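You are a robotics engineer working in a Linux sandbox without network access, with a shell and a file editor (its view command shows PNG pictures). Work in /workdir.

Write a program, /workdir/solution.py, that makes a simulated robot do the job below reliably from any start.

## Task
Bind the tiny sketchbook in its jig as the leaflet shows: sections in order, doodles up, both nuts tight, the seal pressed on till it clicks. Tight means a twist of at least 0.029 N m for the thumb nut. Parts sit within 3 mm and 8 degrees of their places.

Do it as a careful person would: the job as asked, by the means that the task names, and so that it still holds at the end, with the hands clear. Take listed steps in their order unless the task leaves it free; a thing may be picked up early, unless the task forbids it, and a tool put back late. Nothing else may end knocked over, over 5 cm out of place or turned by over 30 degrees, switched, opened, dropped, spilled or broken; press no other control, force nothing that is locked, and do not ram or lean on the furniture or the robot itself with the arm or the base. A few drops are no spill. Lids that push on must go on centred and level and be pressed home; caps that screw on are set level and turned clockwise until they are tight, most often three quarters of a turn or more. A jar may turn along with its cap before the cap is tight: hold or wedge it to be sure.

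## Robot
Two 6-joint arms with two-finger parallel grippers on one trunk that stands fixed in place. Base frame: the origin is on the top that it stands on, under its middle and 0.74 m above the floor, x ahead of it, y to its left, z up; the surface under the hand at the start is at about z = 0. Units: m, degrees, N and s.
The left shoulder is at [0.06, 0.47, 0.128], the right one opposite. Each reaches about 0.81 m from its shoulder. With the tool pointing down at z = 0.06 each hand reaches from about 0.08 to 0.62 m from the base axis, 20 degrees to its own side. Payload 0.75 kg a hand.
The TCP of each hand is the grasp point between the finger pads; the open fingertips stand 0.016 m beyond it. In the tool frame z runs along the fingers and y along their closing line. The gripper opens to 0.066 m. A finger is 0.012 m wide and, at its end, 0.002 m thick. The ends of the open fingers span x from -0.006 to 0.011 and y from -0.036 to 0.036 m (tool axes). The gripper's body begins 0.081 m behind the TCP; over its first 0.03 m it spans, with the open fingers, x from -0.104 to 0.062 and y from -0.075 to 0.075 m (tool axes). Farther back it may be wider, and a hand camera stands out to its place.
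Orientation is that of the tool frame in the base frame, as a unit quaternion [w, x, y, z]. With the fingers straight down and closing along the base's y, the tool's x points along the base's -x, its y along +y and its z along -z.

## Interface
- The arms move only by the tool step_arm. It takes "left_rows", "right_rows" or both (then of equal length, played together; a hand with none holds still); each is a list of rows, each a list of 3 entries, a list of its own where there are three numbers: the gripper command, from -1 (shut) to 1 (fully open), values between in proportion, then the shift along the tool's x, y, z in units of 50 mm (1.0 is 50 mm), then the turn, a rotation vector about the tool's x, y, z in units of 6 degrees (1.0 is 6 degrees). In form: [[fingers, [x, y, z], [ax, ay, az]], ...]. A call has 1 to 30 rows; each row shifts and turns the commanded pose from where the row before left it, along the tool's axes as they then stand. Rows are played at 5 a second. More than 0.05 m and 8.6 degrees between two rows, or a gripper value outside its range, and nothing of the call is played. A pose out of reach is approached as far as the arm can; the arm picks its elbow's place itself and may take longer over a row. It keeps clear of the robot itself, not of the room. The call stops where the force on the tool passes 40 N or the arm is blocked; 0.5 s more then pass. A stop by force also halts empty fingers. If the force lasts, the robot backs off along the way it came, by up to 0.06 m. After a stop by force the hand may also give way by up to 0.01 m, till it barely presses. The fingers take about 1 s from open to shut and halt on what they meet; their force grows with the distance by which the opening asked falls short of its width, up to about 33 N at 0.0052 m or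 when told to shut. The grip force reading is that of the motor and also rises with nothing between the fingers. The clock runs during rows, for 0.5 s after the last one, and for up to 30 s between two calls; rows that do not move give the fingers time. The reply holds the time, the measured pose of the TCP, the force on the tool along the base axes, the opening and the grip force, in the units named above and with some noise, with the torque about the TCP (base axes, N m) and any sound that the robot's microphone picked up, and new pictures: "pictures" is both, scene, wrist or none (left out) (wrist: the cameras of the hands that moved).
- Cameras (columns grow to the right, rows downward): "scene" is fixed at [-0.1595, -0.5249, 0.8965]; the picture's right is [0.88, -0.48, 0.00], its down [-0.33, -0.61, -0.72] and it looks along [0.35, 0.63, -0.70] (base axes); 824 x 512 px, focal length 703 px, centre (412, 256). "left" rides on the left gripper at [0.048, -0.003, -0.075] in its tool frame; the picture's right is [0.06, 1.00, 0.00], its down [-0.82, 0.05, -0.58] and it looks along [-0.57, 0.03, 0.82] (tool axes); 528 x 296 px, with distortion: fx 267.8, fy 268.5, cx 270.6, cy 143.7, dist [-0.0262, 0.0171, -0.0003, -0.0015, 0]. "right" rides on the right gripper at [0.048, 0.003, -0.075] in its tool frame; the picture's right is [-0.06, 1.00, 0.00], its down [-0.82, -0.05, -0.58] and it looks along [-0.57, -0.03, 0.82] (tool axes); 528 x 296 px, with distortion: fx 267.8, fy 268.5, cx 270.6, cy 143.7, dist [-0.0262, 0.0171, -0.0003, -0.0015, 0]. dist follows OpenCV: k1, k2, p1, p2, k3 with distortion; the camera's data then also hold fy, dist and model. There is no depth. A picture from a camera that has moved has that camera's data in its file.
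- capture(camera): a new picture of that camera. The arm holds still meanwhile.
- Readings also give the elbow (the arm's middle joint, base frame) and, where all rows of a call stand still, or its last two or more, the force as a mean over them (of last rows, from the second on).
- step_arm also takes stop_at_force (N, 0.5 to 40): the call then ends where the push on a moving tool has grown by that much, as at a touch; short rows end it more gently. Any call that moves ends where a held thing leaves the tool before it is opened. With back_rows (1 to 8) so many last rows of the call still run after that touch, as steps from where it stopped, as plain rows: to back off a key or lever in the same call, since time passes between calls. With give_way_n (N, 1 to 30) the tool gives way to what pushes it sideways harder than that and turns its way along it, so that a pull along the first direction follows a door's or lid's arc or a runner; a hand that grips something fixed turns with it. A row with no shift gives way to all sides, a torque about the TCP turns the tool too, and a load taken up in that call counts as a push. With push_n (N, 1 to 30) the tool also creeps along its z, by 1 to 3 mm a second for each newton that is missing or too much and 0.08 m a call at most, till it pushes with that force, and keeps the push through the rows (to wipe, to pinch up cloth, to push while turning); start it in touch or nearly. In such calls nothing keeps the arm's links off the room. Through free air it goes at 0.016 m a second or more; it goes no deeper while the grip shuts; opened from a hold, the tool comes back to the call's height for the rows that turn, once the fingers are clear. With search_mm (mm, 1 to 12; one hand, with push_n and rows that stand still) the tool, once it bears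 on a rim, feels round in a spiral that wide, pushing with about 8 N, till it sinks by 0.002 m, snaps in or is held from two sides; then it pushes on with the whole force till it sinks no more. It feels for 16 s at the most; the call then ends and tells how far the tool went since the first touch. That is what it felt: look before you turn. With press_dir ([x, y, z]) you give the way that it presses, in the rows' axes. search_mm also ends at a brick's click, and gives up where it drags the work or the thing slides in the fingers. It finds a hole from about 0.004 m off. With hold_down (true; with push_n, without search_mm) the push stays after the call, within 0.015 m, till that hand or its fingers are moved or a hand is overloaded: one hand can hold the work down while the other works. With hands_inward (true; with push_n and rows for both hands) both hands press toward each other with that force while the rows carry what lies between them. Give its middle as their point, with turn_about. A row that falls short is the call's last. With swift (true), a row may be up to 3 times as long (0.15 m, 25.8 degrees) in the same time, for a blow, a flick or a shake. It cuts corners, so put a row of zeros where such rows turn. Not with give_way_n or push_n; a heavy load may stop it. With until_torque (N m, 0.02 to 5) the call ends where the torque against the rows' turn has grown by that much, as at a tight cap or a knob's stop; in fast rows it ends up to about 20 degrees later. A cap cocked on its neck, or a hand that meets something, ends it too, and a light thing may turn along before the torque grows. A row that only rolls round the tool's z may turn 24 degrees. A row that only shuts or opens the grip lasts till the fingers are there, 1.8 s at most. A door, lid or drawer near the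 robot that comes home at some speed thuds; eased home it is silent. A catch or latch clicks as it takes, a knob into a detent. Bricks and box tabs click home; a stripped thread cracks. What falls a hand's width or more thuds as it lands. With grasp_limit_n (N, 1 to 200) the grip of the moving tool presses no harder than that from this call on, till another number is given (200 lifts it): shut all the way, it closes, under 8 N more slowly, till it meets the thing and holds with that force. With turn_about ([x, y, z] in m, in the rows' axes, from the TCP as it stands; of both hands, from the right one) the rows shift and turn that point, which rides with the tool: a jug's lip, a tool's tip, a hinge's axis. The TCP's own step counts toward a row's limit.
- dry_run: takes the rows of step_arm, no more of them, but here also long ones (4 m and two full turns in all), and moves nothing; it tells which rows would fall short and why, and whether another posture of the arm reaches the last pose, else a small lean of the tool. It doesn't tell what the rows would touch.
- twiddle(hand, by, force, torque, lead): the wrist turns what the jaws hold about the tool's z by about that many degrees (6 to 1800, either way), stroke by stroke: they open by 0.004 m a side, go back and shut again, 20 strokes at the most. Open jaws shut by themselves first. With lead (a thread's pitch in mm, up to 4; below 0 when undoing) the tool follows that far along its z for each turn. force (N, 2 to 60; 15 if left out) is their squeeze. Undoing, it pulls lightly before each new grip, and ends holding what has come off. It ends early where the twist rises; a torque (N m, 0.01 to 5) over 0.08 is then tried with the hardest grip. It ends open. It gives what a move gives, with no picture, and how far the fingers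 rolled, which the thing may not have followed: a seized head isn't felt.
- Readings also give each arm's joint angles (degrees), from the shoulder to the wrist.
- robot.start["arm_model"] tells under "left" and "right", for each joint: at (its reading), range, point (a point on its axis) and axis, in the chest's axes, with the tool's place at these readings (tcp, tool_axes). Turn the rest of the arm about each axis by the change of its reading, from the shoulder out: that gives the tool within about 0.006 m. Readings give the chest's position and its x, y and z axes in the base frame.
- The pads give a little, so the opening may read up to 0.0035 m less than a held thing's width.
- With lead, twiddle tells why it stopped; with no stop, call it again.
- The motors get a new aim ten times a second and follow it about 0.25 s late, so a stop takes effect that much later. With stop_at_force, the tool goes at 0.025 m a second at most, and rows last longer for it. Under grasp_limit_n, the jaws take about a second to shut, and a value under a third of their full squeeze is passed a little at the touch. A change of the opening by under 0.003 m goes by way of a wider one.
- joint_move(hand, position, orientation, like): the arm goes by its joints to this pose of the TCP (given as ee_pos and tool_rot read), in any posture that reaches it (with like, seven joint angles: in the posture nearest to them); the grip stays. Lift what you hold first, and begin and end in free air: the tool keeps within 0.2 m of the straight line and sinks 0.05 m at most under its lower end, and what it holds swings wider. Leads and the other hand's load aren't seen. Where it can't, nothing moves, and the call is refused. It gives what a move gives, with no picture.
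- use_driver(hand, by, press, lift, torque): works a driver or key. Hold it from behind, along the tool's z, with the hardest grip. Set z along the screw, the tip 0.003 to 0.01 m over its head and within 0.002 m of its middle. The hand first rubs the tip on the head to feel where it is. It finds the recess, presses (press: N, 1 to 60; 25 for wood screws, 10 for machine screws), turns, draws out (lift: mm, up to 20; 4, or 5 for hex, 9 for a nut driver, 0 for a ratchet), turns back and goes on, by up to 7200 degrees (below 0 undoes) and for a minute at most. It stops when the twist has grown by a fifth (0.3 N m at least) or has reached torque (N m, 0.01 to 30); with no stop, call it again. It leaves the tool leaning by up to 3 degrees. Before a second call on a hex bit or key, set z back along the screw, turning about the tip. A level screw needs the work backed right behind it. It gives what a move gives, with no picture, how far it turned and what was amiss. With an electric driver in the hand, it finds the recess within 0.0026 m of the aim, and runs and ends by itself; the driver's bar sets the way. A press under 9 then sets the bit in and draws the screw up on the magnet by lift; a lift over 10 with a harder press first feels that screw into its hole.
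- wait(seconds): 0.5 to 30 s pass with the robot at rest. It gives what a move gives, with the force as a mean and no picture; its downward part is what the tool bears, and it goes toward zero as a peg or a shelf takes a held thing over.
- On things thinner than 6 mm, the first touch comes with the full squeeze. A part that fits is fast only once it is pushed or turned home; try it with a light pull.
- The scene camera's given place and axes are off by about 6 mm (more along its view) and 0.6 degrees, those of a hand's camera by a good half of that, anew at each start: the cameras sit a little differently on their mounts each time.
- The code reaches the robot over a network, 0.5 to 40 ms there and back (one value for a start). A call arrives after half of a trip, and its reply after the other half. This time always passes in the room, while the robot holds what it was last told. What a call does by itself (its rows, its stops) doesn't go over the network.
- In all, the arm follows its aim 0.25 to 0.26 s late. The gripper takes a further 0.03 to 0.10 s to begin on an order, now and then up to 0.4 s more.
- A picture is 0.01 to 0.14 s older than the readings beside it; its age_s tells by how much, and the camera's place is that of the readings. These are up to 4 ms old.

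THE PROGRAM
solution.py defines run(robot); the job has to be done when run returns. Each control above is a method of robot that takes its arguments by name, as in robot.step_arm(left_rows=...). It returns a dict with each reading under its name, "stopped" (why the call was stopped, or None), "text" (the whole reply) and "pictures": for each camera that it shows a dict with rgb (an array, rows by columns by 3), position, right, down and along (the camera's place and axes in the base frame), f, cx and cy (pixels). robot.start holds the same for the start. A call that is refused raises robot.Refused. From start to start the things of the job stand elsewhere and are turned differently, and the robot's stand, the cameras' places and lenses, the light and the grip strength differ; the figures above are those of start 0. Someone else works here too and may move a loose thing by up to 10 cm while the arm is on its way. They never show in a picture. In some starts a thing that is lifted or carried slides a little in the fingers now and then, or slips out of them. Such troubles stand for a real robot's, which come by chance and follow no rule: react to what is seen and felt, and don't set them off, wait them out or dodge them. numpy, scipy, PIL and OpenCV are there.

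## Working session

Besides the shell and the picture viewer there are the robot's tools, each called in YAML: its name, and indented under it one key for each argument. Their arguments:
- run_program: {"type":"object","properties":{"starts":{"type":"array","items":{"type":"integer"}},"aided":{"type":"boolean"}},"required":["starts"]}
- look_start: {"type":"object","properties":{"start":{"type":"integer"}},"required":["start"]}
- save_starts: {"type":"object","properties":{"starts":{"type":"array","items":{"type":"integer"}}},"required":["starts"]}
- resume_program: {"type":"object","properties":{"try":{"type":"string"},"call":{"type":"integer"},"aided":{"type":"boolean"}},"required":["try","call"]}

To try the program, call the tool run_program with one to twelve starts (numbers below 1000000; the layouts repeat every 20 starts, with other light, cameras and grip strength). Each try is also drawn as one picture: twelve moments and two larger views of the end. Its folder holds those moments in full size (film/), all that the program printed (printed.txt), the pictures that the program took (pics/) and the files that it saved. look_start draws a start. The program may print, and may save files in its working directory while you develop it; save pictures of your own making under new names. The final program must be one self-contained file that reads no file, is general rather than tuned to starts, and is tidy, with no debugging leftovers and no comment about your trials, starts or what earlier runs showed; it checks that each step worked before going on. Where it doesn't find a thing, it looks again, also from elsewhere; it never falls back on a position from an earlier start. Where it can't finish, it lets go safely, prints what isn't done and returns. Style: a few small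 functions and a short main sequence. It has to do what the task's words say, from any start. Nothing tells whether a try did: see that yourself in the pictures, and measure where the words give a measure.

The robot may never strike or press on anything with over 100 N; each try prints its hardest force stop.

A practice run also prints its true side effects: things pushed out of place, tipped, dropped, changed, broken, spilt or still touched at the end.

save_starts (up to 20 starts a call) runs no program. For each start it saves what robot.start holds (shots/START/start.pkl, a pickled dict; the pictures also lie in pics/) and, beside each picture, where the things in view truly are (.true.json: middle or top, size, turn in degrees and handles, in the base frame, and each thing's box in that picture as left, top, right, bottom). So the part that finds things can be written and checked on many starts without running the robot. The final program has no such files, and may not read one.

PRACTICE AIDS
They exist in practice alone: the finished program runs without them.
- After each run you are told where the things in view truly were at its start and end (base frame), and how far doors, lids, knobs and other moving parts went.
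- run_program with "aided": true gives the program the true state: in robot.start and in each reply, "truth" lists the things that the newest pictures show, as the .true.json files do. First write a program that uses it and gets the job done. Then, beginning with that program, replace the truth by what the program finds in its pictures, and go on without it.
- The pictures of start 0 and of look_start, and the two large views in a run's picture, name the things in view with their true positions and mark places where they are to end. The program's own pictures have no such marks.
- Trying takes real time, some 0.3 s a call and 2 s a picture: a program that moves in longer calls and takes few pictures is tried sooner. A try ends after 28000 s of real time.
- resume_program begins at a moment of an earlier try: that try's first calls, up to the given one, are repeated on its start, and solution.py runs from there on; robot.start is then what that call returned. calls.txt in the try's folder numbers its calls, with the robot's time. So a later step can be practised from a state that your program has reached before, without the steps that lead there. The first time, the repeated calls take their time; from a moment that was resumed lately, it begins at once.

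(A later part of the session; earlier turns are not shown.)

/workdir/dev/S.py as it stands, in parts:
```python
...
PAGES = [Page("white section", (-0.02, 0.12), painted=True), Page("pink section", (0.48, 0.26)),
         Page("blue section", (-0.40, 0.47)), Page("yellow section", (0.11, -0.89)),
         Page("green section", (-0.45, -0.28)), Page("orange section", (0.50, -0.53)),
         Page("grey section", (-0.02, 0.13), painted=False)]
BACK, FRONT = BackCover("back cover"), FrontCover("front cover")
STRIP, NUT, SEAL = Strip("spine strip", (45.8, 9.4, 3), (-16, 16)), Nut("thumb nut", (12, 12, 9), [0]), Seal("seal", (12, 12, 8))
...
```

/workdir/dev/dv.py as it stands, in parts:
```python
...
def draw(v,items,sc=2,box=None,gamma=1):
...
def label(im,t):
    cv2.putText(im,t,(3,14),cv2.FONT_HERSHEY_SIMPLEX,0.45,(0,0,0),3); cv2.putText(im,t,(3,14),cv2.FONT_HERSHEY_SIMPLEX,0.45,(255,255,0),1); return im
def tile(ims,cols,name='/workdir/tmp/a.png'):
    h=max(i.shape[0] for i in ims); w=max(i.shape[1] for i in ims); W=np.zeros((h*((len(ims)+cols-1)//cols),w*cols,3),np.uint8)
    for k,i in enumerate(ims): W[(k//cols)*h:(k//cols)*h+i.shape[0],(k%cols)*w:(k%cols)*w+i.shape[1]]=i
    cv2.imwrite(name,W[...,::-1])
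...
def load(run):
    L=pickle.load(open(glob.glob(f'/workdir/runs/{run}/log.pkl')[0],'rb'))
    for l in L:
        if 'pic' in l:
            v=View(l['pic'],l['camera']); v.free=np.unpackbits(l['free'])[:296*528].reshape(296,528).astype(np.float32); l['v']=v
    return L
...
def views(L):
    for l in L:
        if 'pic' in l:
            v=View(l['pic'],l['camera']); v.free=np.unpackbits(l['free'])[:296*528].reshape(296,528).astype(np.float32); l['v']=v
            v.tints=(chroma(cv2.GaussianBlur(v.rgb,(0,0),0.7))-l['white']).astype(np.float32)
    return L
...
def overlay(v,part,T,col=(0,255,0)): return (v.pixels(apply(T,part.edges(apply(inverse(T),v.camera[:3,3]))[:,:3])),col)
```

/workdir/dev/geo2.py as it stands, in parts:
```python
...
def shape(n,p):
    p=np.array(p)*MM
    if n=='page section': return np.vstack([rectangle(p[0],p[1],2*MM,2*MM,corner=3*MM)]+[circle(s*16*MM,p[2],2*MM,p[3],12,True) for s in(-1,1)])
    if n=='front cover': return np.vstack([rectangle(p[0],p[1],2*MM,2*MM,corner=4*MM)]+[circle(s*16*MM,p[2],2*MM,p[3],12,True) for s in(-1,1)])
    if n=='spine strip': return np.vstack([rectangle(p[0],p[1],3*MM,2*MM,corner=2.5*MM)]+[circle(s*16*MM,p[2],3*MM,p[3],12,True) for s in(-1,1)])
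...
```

View /workdir/runs/013_start8/film.png

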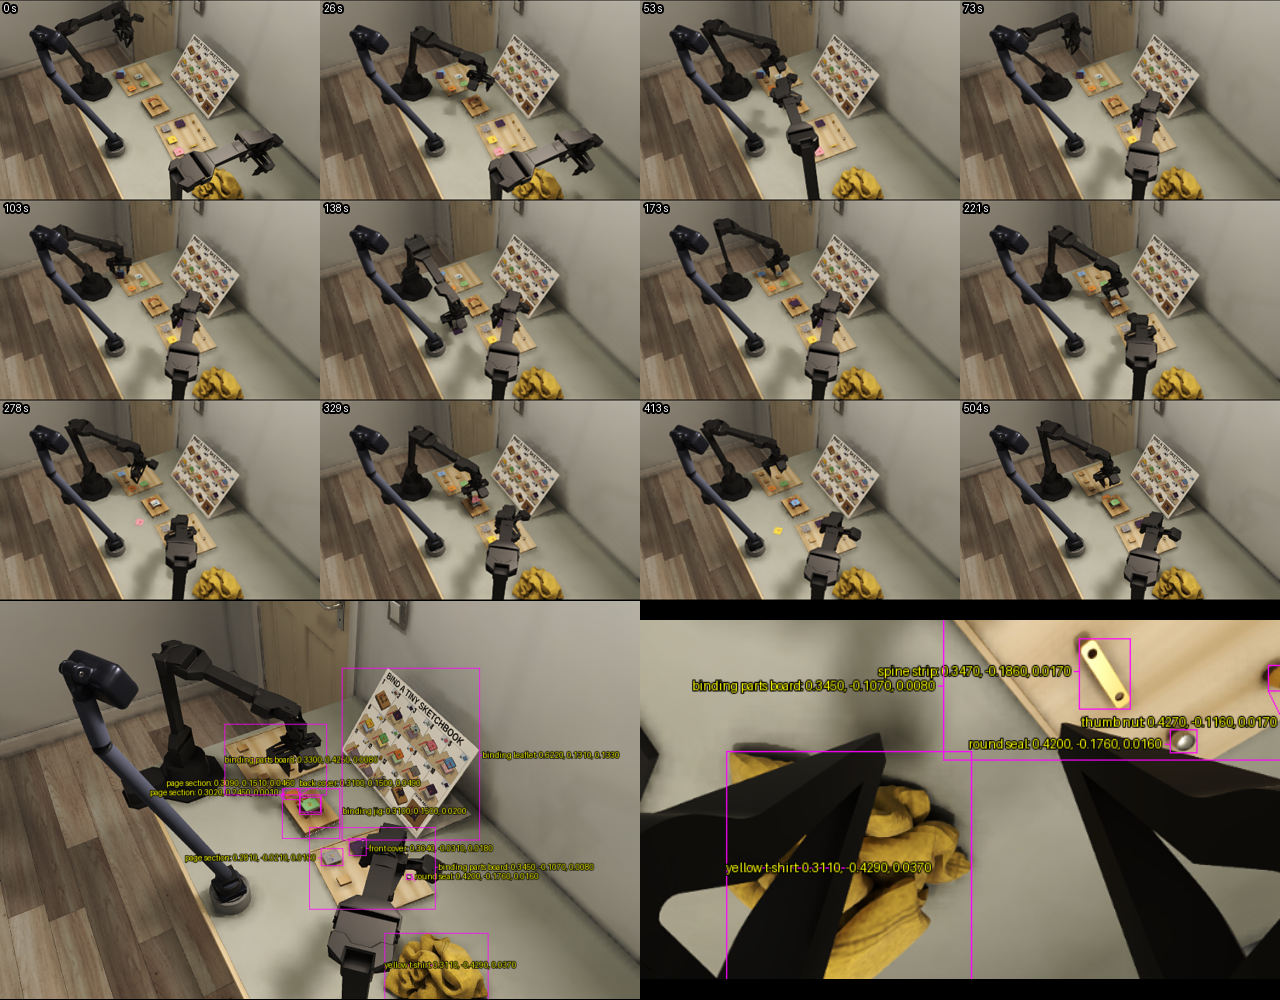

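```bash
cd /workdir/runs; awk '/in_hand\/bring\/lay_cover/{p=1} p' 013_start1/log.txt | grep -v " move r\|fingers" | head -64 | cut -c1-150; cd ../dev; cat > sh.py <<'E'
from dv import *
import sys
ALL={p.name:p for p in PAGES+[BACK,FRONT,STRIP,NUT,SEAL]}
def runlog(run): return views(pickle.load(open(f'/workdir/runs/{run}/log.pkl','rb')))
def show(run,idx,box=(264,110,105),size=420,cols=4,gamma=0.7,fits=True):
    L=runlog(run); ims=[]
    for i in idx:
        l=L[i]; it=[overlay(l['v'],ALL[n],T) for n,T,sc in l['fits']] if fits else []
        im=draw(l['v'],it,4,box,gamma); ims.append(label(cv2.resize(im,(size,size*im.shape[0]//im.shape[1]),interpolation=cv2.INTER_AREA),f"#{i} {l['tag'][:16]} {l['part'][:6]} "+' '.join(f'{f[2]:.2f}' for f in l['fits'])))
    return ims
if __name__=='__main__':
    kw=eval('dict('+(sys.argv[3] if len(sys.argv)>3 else '')+')'); tile(show(sys.argv[1],eval(sys.argv[2]),**kw),kw.get('cols',4))
E
python sh.py 013_start1 "[18,20,21,22,25,26,27,29,30,31]" "size=380,cols=5"
```

```text
#17 look left in_hand/bring/lay_cover/go back cover t=112
  fit back cover [311.1 149.3  56.8] [ 0.7  0.1 -0. ] score 0.54
  in hand [ -0.2 -16.2 -11.8] [ 0.4 -0.1  0.1]
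  c44 move l to [311.1 164.6  54.7] [-0.4  0.1 -0.2] err [-0.   1.5 -2.1] [0.3 0.2 0.2] F [-1.1  1.4 -1.8] w 35.3
  c52 settle True err [0.5 0.4 0.3] [-0.2 -0.2 -0.4]
  c53 move l to [311.1 164.6  47.7] [-0.4  0.1 -0.2] err [ 1.7 -1.   2. ] [-0.3 -0.3  0.1] F [-0.5 -0.1  0.5] w 35.3
  c55 move l to [313.2 163.8  71.7] [-0.6 -0.4 -0.1] err [ 1.4  0.1 -0.4] [0.2 0.  0.2] F [ 0.7 -0.6  0. ] w 47.3
  c56 move l to [310.9 148.3  68. ] [ 0.   0.  -0.1] err [1.7 0.6 0.3] [ 0.1 -0.1  0.2] F [-0.9  3.  -1.7] w 66.1
#18 look left inspect/lay_cover/go/run/<module>  t=127
  fit back cover [313.5 148.   36. ] [ 0.   0.  -2.8] score 0.33
STATE cover
  c58 move l to [372.8 390.6  49.1] [ 0.  -0.   1.3] err [ 1.  -0.5  1.5] [-0.5 -0.2  0.1] F [3.4 0.1 0.2] w 66.1
#19 look left locate/fetch/bring/thread white section t=137
  spot white section [373.6 388.   14.3] [0.  0.  1.4] score 0.96
  c60 move l to [373.6 386.   12.3] [0.  0.  1.4] err [ 0.7 -0.3  0.1] [-0.5 -0.   0.2] F [ 1.2  0.2 -1.5] w 59.4
  c62 move l to [373.6 386.   32.3] [0.  0.  1.4] err [ 0.7 -1.   1.6] [-0.7 -0.   0.4] F [ 2.5 -1.  -0.2] w 44.5
  held [0.  2.3 1.8] [0. 0. 0.]
  c63 move l to [313.4 146.7  70.2] [ 0.   0.  -2.8] err [ 1.2  1.7 -1.4] [0.4 0.1 0.2] F [ 0.1  1.3 -1.4] w 44.5
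#20 look left in_hand/bring/thread/go white section t=149
  fit white section [315.  151.   70.7] [ 0.   0.3 -2.2] score 0.66
  in hand [0.  2.7 1.9] [-0.3  0.3  0.3]
  c65 move l to [313.6 146.   62.6] [-0.  -0.6 -3.1] err [ 2.7  0.7 -0.1] [ 0.  -0.1  0.4] F [ 3.9 -3.7  1.7] w 44.5
  c78 settle True err [ 0.  -0.  -0.4] [ 1.  -1.7 -0.2]
  c79 move l to [313.  146.8  56.2] [ 1.6 -1.8 -3.3] err [ 1.1 -0.9  0.4] [-0.1  0.1 -0.1] F [-3.8  3.8 -1.3] w 44.5
#21 look left in_hand/thread/go/run white section t=165
  fit white section [314.5 148.9  57.5] [ 3.6 -3.5 -5.2] score 0.45
  in hand [0.  3.1 0.8] [ 2.1 -1.6 -1.9]
  c81 move l to [313.4 146.3  38.7] [ 0.3 -0.3 -3.1] err [ 2.7 -3.   4.3] [-0.8 -0.6  0.3] F [ 2.4 -4.1  4.7] w 44.5
  c83 move l to [316.  143.9  66.4] [-0.3 -0.8 -2.8] err [ 1.6 -0.  -1.1] [ 0.2  0.  -0. ] F [-0.7  0.9 -0.8] w 56.6
  c84 move l to [313.5 148.   68. ] [ 0.   0.  -2.8] err [ 0.8  0.3 -2.6] [ 0.4 -0.1 -0.1] F [-0.6 -0.5 -2.8] w 66.1
#22 look left inspect/thread/go/run/<module> white section t=172
  fit white section [314.  146.9  39.3] [-2.   0.7 -2.7] score 0.24
STATE white
#23 look right locate/fetch/bring/thread pink section t=182
  spot pink section [ 282.  -206.5   15. ] [0.1 0.  0.2] score 0.95
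  held [0.  3.5 1.6] [0. 0. 0.]
  c91 move l to [280.  337.5 110. ] [ 0.   0.  -2.9] err [ 0.5 -0.9  1.7] [-0.5 -0.7 -0.1] F [-0.8  1.1 -1.1] w 66.1
  c97 move l to [142.1  49.3  33. ] [ 0.   0.  44.4] err [ 3.5  0.2 -5.1] [ 0.3 -0.6  0.3] F [-1.2  5.7 -1.6] w 66.1
#24 look left locate/fetch/bring/thread pink section t=212
  spot pink section [141.6  49.3   0.3] [ 0.1  0.  44.4] score 0.87
  c99 move l to [143.   47.8  -1.7] [ 0.1  0.  44.4] err [ 2.1 -1.1  2.2] [-0.  -0.2 -0.6] F [-2.6 13.3  4.4] w 59.4
  c101 move l to [143.   47.8  18.3] [ 0.1  0.  44.4] err [ 1.4 -2.  -4. ] [ 0.1 -0.4 -0. ] F [ 1.4 -8.3 -0.7] w 44.5
  held [ 0.   4.6 -0.1] [0. 0. 0.]
  c102 move l to [313.3 144.4  72.1] [ 0.   0.  -2.8] err [ 1.7  0.1 -0.6] [0.1 0.2 0.2] F [-0.8  1.3 -3.2] w 44.5
#25 look left in_hand/bring/thread/go pink section t=224
  fit pink section [315.2 148.8  71.5] [ 0.4  0.2 -2.6] score 0.69
  in hand [-0.1  4.4 -0.1] [ 0.2  0.1 -0.1]
  c104 move l to [313.7 144.3  64.6] [-0.5 -0.3 -2.7] err [ 1.7 -0.6  0.3] [-0.2 -0.2 -0. ] F [ 5.9 -6.9  0.8] w 44.5
  c108 settle True err [ 0.1 -0.2  0.3] [-0.3 -0.6 -0. ]
  c109 move l to [313.1 144.9  58.9] [-0.2 -0.3 -2.7] err [ 1.  -0.2  1.2] [-0.2 -0.2  0. ] F [-0.4 -0.3  1. ] w 44.5
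#26 look left in_hand/thread/go/run pink section t=232
  fit pink section [314.4 149.3  59.8] [ 4.1  0.5 -2.6] score 0.55
  in hand [-0.   4.7 -0.3] [4.4 1.1 0. ]
  c111 move l to [313.4 144.6  40.8] [-0.2 -0.1 -2.7] err [ 2.4 -3.1  5.9] [-0.9 -1.   0. ] F [-3.3  1.7  4.8] w 44.5
  c113 move l to [316.  142.2  66.8] [-0.8 -0.9 -2.7] err [ 1.3 -0.  -1.5] [ 0.2  0.  -0. ] F [ 3.4 -4.6 -0.5] w 56.6
  c114 move l to [313.5 148.   68. ] [ 0.   0.  -2.8] err [ 0.4  1.5 -2. ] [0.2 0.1 0.4] F [ 1.2 -1.5 -1.5] w 66.1
#27 look left inspect/thread/go/run/<module> pink section t=239
  fit pink section [315.8 146.4  41.1] [-0.7  0.  -0.9] score 0.53
STATE pink
  c116 move l to [288.  465.8  47.9] [-0.  -0.   1.5] err [-1.2 -1.9 -1.1] [-0.8 -0.2  0.3] F [ 1.8 -0.1 -2.1] w 66.1
#28 look left locate/fetch/bring/thread blue section t=248
  spot blue section [288.  464.4  14.3] [0.  0.  1.4] score 0.91
  c118 move l to [288.1 462.4  12.3] [0.  0.  1.4] err [-0.4 -3.2 -0.7] [-0.9 -0.2  0.3] F [-3.6 -0.9 -2.6] w 58.8
  c120 move l to [288.1 462.4  32.3] [0.  0.  1.4] err [ 0.9 -2.6  2.2] [-0.9 -0.5  0.4] F [-0.2 -0.9  2.5] w 44.5
```

View /workdir/tmp/a.png

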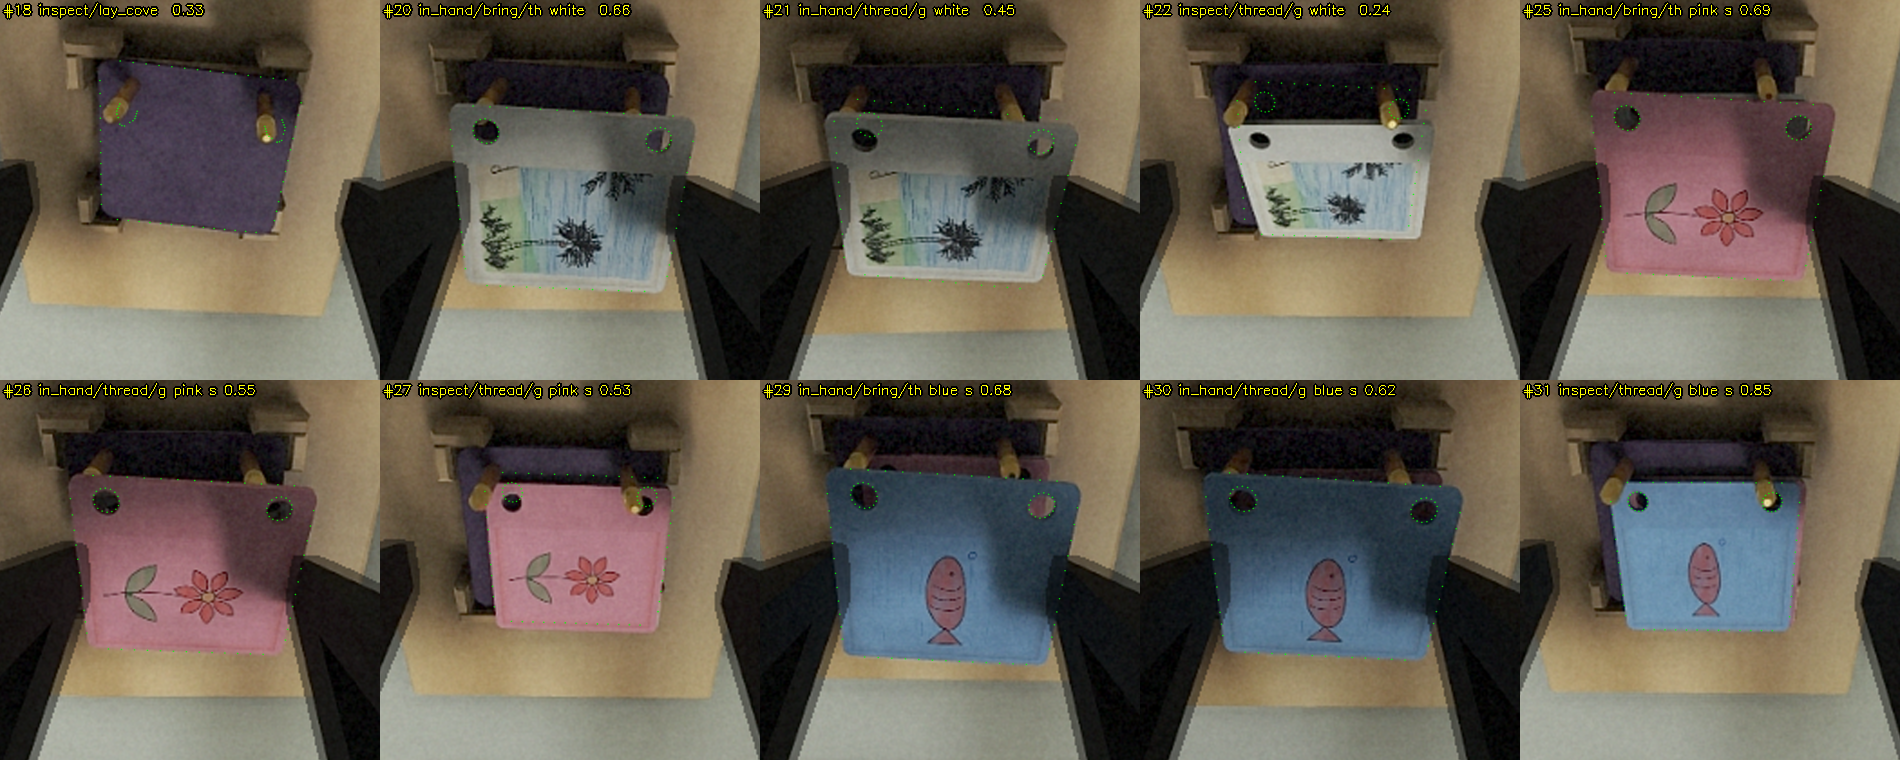

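```bash
cd /workdir/dev && wc -l src/*.py && cat src/a_geom.py src/b_shapes.py src/c_view.py
```

```text
   72 src/a_geom.py
   42 src/b_shapes.py
   94 src/c_view.py
  157 src/d_arm.py
   49 src/e_calib.py
  215 src/f_parts.py
  175 src/g_bench.py
   56 src/h_job.py
  860 total
"""Binds the tiny sketchbook in its jig.

The left arm assembles; the right arm passes it what lies beyond its reach. Poses are 4 x 4 matrices in the base
frame. The frame of a part sits in the middle of its underside, with z up and y toward the spine. The frame of a hand
sits between the fingertips, with z up the fingers, x along their closing line and y toward the camera.
"""
import cv2
import numpy as np
from scipy.optimize import least_squares
from scipy.spatial.transform import Rotation

MM, DEG = 1e-3, np.pi / 180


class Trouble(Exception):
    """A step did not work."""


# ---------------------------------------------------------------- poses

def pose(place=(0, 0, 0), turn=(0, 0, 0)):
    T = np.eye(4)
    T[:3, :3], T[:3, 3] = cv2.Rodrigues(np.array(turn, float))[0], place
    return T


def shift(x=0, y=0, z=0):
    return pose((x, y, z))


def upright(place, yaw=0):
    return pose(place, (0, 0, yaw))


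def inverse(T):
    return np.linalg.inv(T)


def apply(T, points):
    return np.asarray(points) @ T[:3, :3].T + T[:3, 3]


def vector(T):
    """The place and the rotation vector of a pose."""
    return np.r_[T[:3, 3], Rotation.from_matrix(T[:3, :3]).as_rotvec()]


def nudge(x):
    return pose(x[:3], x[3:])


def yaw_of(T):
    return np.arctan2(T[1, 0] - T[0, 1], T[0, 0] + T[1, 1])


def tilt_of(T):
    return np.arccos(np.clip(T[2, 2], -1, 1))


def levelled(T):
    return upright(T[:3, 3], yaw_of(T))


def apart(A, B):
    """The distance between two poses along the table."""
    return np.linalg.norm(A[:2, 3] - B[:2, 3])


def wrap(angle):
    return (angle + np.pi) % (2 * np.pi) - np.pi


# ---------------------------------------------------------------- shapes
# Edges are rows of a point and a direction; seen from outside, the thing lies to the left of that direction.

def line(a, b, count):
    a, b = np.array(a, float), np.array(b, float)
    along = (np.arange(count)[:, None] + 0.5) / count
    return np.c_[a + (b - a) * along, np.tile((b - a) / np.linalg.norm(b - a), (count, 1))]


def circle(x, y, z, radius, count, hole=False):
    angle = 2 * np.pi * np.arange(count) / count
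    c, s, sign = np.cos(angle), np.sin(angle), -1 if hole else 1
    return np.c_[x + radius * c, y + radius * s, z + 0 * c, -sign * s, sign * c, 0 * c]


def rectangle(width, depth, z, pitch, y=0, corner=1 * MM):
    w, d = width / 2, depth / 2
    sides = [((corner - w, -d), (w - corner, -d)), ((w, corner - d), (w, d - corner)),
             ((w - corner, d), (corner - w, d)), ((-w, d - corner), (-w, corner - d))]
    return np.vstack([line((a[0], a[1] + y, z), (b[0], b[1] + y, z), max(2, int(np.hypot(*np.subtract(b, a)) / pitch)))
                      for a, b in sides])


def finger_edges(width):
    """The outlines of both fingers in the hand's frame: inner edge, tip, outer edge."""
    edges = []
    for side in (1, -1):
        corners = [[side * (width / 2 + 2.76 * MM), -11 * MM, 30 * MM], [side * width / 2, -0.9 * MM, 0],
                   [side * width / 2, 9.1 * MM, 0], [side * (width / 2 + 2 * MM), 9.1 * MM, 0],
                   [side * (width / 2 + 14.8 * MM), 15.3 * MM, 30 * MM]]
        for i, count in ((0, 14), (1, 8), (3, 14)):
            edges.append(line(corners[i], corners[i + 1], count) * [1, 1, 1, -side, -side, -side])
    return np.vstack(edges)


JIG_TOP, JIG_BED = 22 * MM, 36 * MM
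BAR_Y = 42.4 * MM
JIG_EDGES = np.vstack([rectangle(50.7 * MM, 6.2 * MM, JIG_TOP + 0.6 * MM, 2 * MM, BAR_Y),
                       rectangle(110 * MM, 140.2 * MM, JIG_TOP, 5 * MM, corner=5 * MM),
                       rectangle(44.9 * MM, 39.1 * MM, JIG_BED - 1.5 * MM, 2.5 * MM, corner=3 * MM)])


# ---------------------------------------------------------------- pictures

def spread(side, height, tilt, yaw):
    """How far a pose may be off, in mm and degrees."""
    return np.array([side * MM, side * MM, height * MM, tilt * DEG, tilt * DEG, yaw * DEG])


def chroma(rgb):
    """Red over green, blue over green, and brightness, all as logarithms."""
    r, g, b = np.moveaxis(np.log(np.maximum(rgb, 0) + 3), -1, 0)
    return np.stack([r - g, b - g, (r + g + b) / 3], -1)


class View:
    """A picture of a hand's camera, and where that camera was."""

    def __init__(self, picture, camera, table=0):
        self.rgb, self.camera = picture["rgb"].astype(np.float32), camera
        self.focal = np.array([picture["f"], picture.get("fy", picture["f"])])
        self.centre = np.array([picture["cx"], picture["cy"]]) - 0.5
        self.distortion = np.array(picture.get("dist", np.zeros(5)))
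        self.tints = (chroma(cv2.GaussianBlur(self.rgb, (0, 0), 0.7)) - table).astype(np.float32)
        self.free = np.ones(self.rgb.shape[:2], np.float32)

    def pixels(self, points):
        P = apply(inverse(self.camera), points)
        x, y = np.moveaxis(np.clip(P[..., :2] / np.maximum(P[..., 2:], 1e-3), -2, 2), -1, 0)
        k1, k2, p1, p2, k3 = self.distortion
        r = x * x + y * y
        gain = 1 + r * (k1 + r * (k2 + r * k3))
        bent = [x * gain + 2 * p1 * x * y + p2 * (r + 2 * x * x), y * gain + p1 * (r + 2 * y * y) + 2 * p2 * x * y]
        return np.stack(bent, -1) * self.focal + self.centre

    def on_plane(self, pixels, height):
        """Where the rays of these pixels meet a level plane."""
        flat = ((np.asarray(pixels, float) - self.centre) / self.focal).reshape(-1, 1, 2)
        flat = cv2.undistortPoints(flat, np.eye(3), self.distortion).reshape(-1, 2)
        rays, eye = np.c_[flat, np.ones(len(flat))] @ self.camera[:3, :3].T, self.camera[:3, 3]
        return eye + rays * (height - eye[2]) / np.minimum(rays[:, 2:], -0.05)

    @staticmethod
    def sample(image, pixels):
        return cv2.remap(image, pixels.astype(np.float32), None, cv2.INTER_CUBIC)

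    def hide(self, pixels):
        """Marks the convex hull of these pixels as not to be looked at."""
        hidden = np.zeros(self.free.shape, np.uint8)
        cv2.fillConvexPoly(hidden, cv2.convexHull(pixels.round().astype(np.int32)), 1)
        self.free[cv2.dilate(hidden, np.ones((7, 7))) > 0] = 0

    def seen(self, pixels):
        inside = np.all((pixels > 3) & (pixels < np.array(self.free.shape[::-1]) - 4), axis=-1)
        return inside & (self.sample(self.free, pixels[None])[0] > 0.5)

    def tints_at(self, T, points):
        return self.sample(self.tints, self.pixels(apply(T, points))[None])[0]

    def search(self, T, edges, reach, mask=None):
        """Looks across each edge for the nearest strong step: of colour, or out of the mask if one is given."""
        points = apply(T, edges[:, :3])
        at = self.pixels(points)
        along = self.pixels(points + 0.1 * MM * edges[:, 3:] @ T[:3, :3].T) - at
        along /= np.linalg.norm(along, axis=1, keepdims=True) + 1e-9
        out = along[:, ::-1] * [-1, 1]
        offsets = np.arange(-reach - 1, reach + 1.1, 0.5)
        grid = at[:, None] + offsets[:, None] * out[:, None]
        profile = sum(self.sample(self.rgb if mask is None else mask, grid + k * along[:, None]) for k in (-1, 0, 1))
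        step = (profile[:, :-2] - profile[:, 2:]) / 3
        step = np.linalg.norm(step, axis=2) if mask is None else 50 * step
        best = np.argmax((step * np.exp(-0.5 * (offsets[1:-1] / reach) ** 2))[:, 1:-1], axis=1) + 1
        a, b, c = (step[np.arange(len(best)), best + k] for k in (-1, 0, 1))
        offset = offsets[best + 1] + 0.5 * np.clip(0.5 * (a - c) / np.minimum(a - 2 * b + c, -1e-6), -1, 1)
        least = 2 if mask is not None else 2 + 0.012 * np.linalg.norm(profile.mean(1), axis=1) / 3
        return at + offset[:, None] * out, out, (b > least) & (b >= np.maximum(a, c)) & self.seen(at)

    def fit(self, edges, T, doubt, reaches, mask=None, prior=None):
        """Moves a pose till its edges lie on those in the picture. Gives it and a score from 0 to 1."""
        prior = T if prior is None else prior
        for reach in reaches:
            found, out, ok = self.search(T, edges, reach, mask)
            for _ in range(4):
                inside = inverse(self.camera) @ T
                P = apply(inside, edges[:, :3])
                miss = np.sum((self.pixels(apply(T, edges[:, :3])) - found) * out, axis=1)
                slope = np.c_[out, -np.sum(out * P[:, :2], axis=1) / P[:, 2]] * self.focal[0] / P[:, 2:] @ inside[:3, :3]
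                J = np.c_[slope, np.cross(edges[:, :3], slope)]
                weight = ok / (1 + (4 * miss / reach) ** 2) / (0.5 * reach) ** 2
                pull = J.T @ (weight * miss) + vector(inverse(prior) @ T) / doubt ** 2
                T = T @ nudge(-np.linalg.solve(J.T * weight @ J + np.diag(doubt ** -2), pull))
        hits, seen = (np.array([part.mean() for part in np.array_split(flags, 8)])
                      for flags in (ok & (np.abs(miss) < 0.8), self.seen(found)))
        return T, np.exp(np.mean(np.log((hits + 0.05 + 0.1 * (1 - seen)) / (seen + 0.05 + 0.3 * (1 - seen)))))
```

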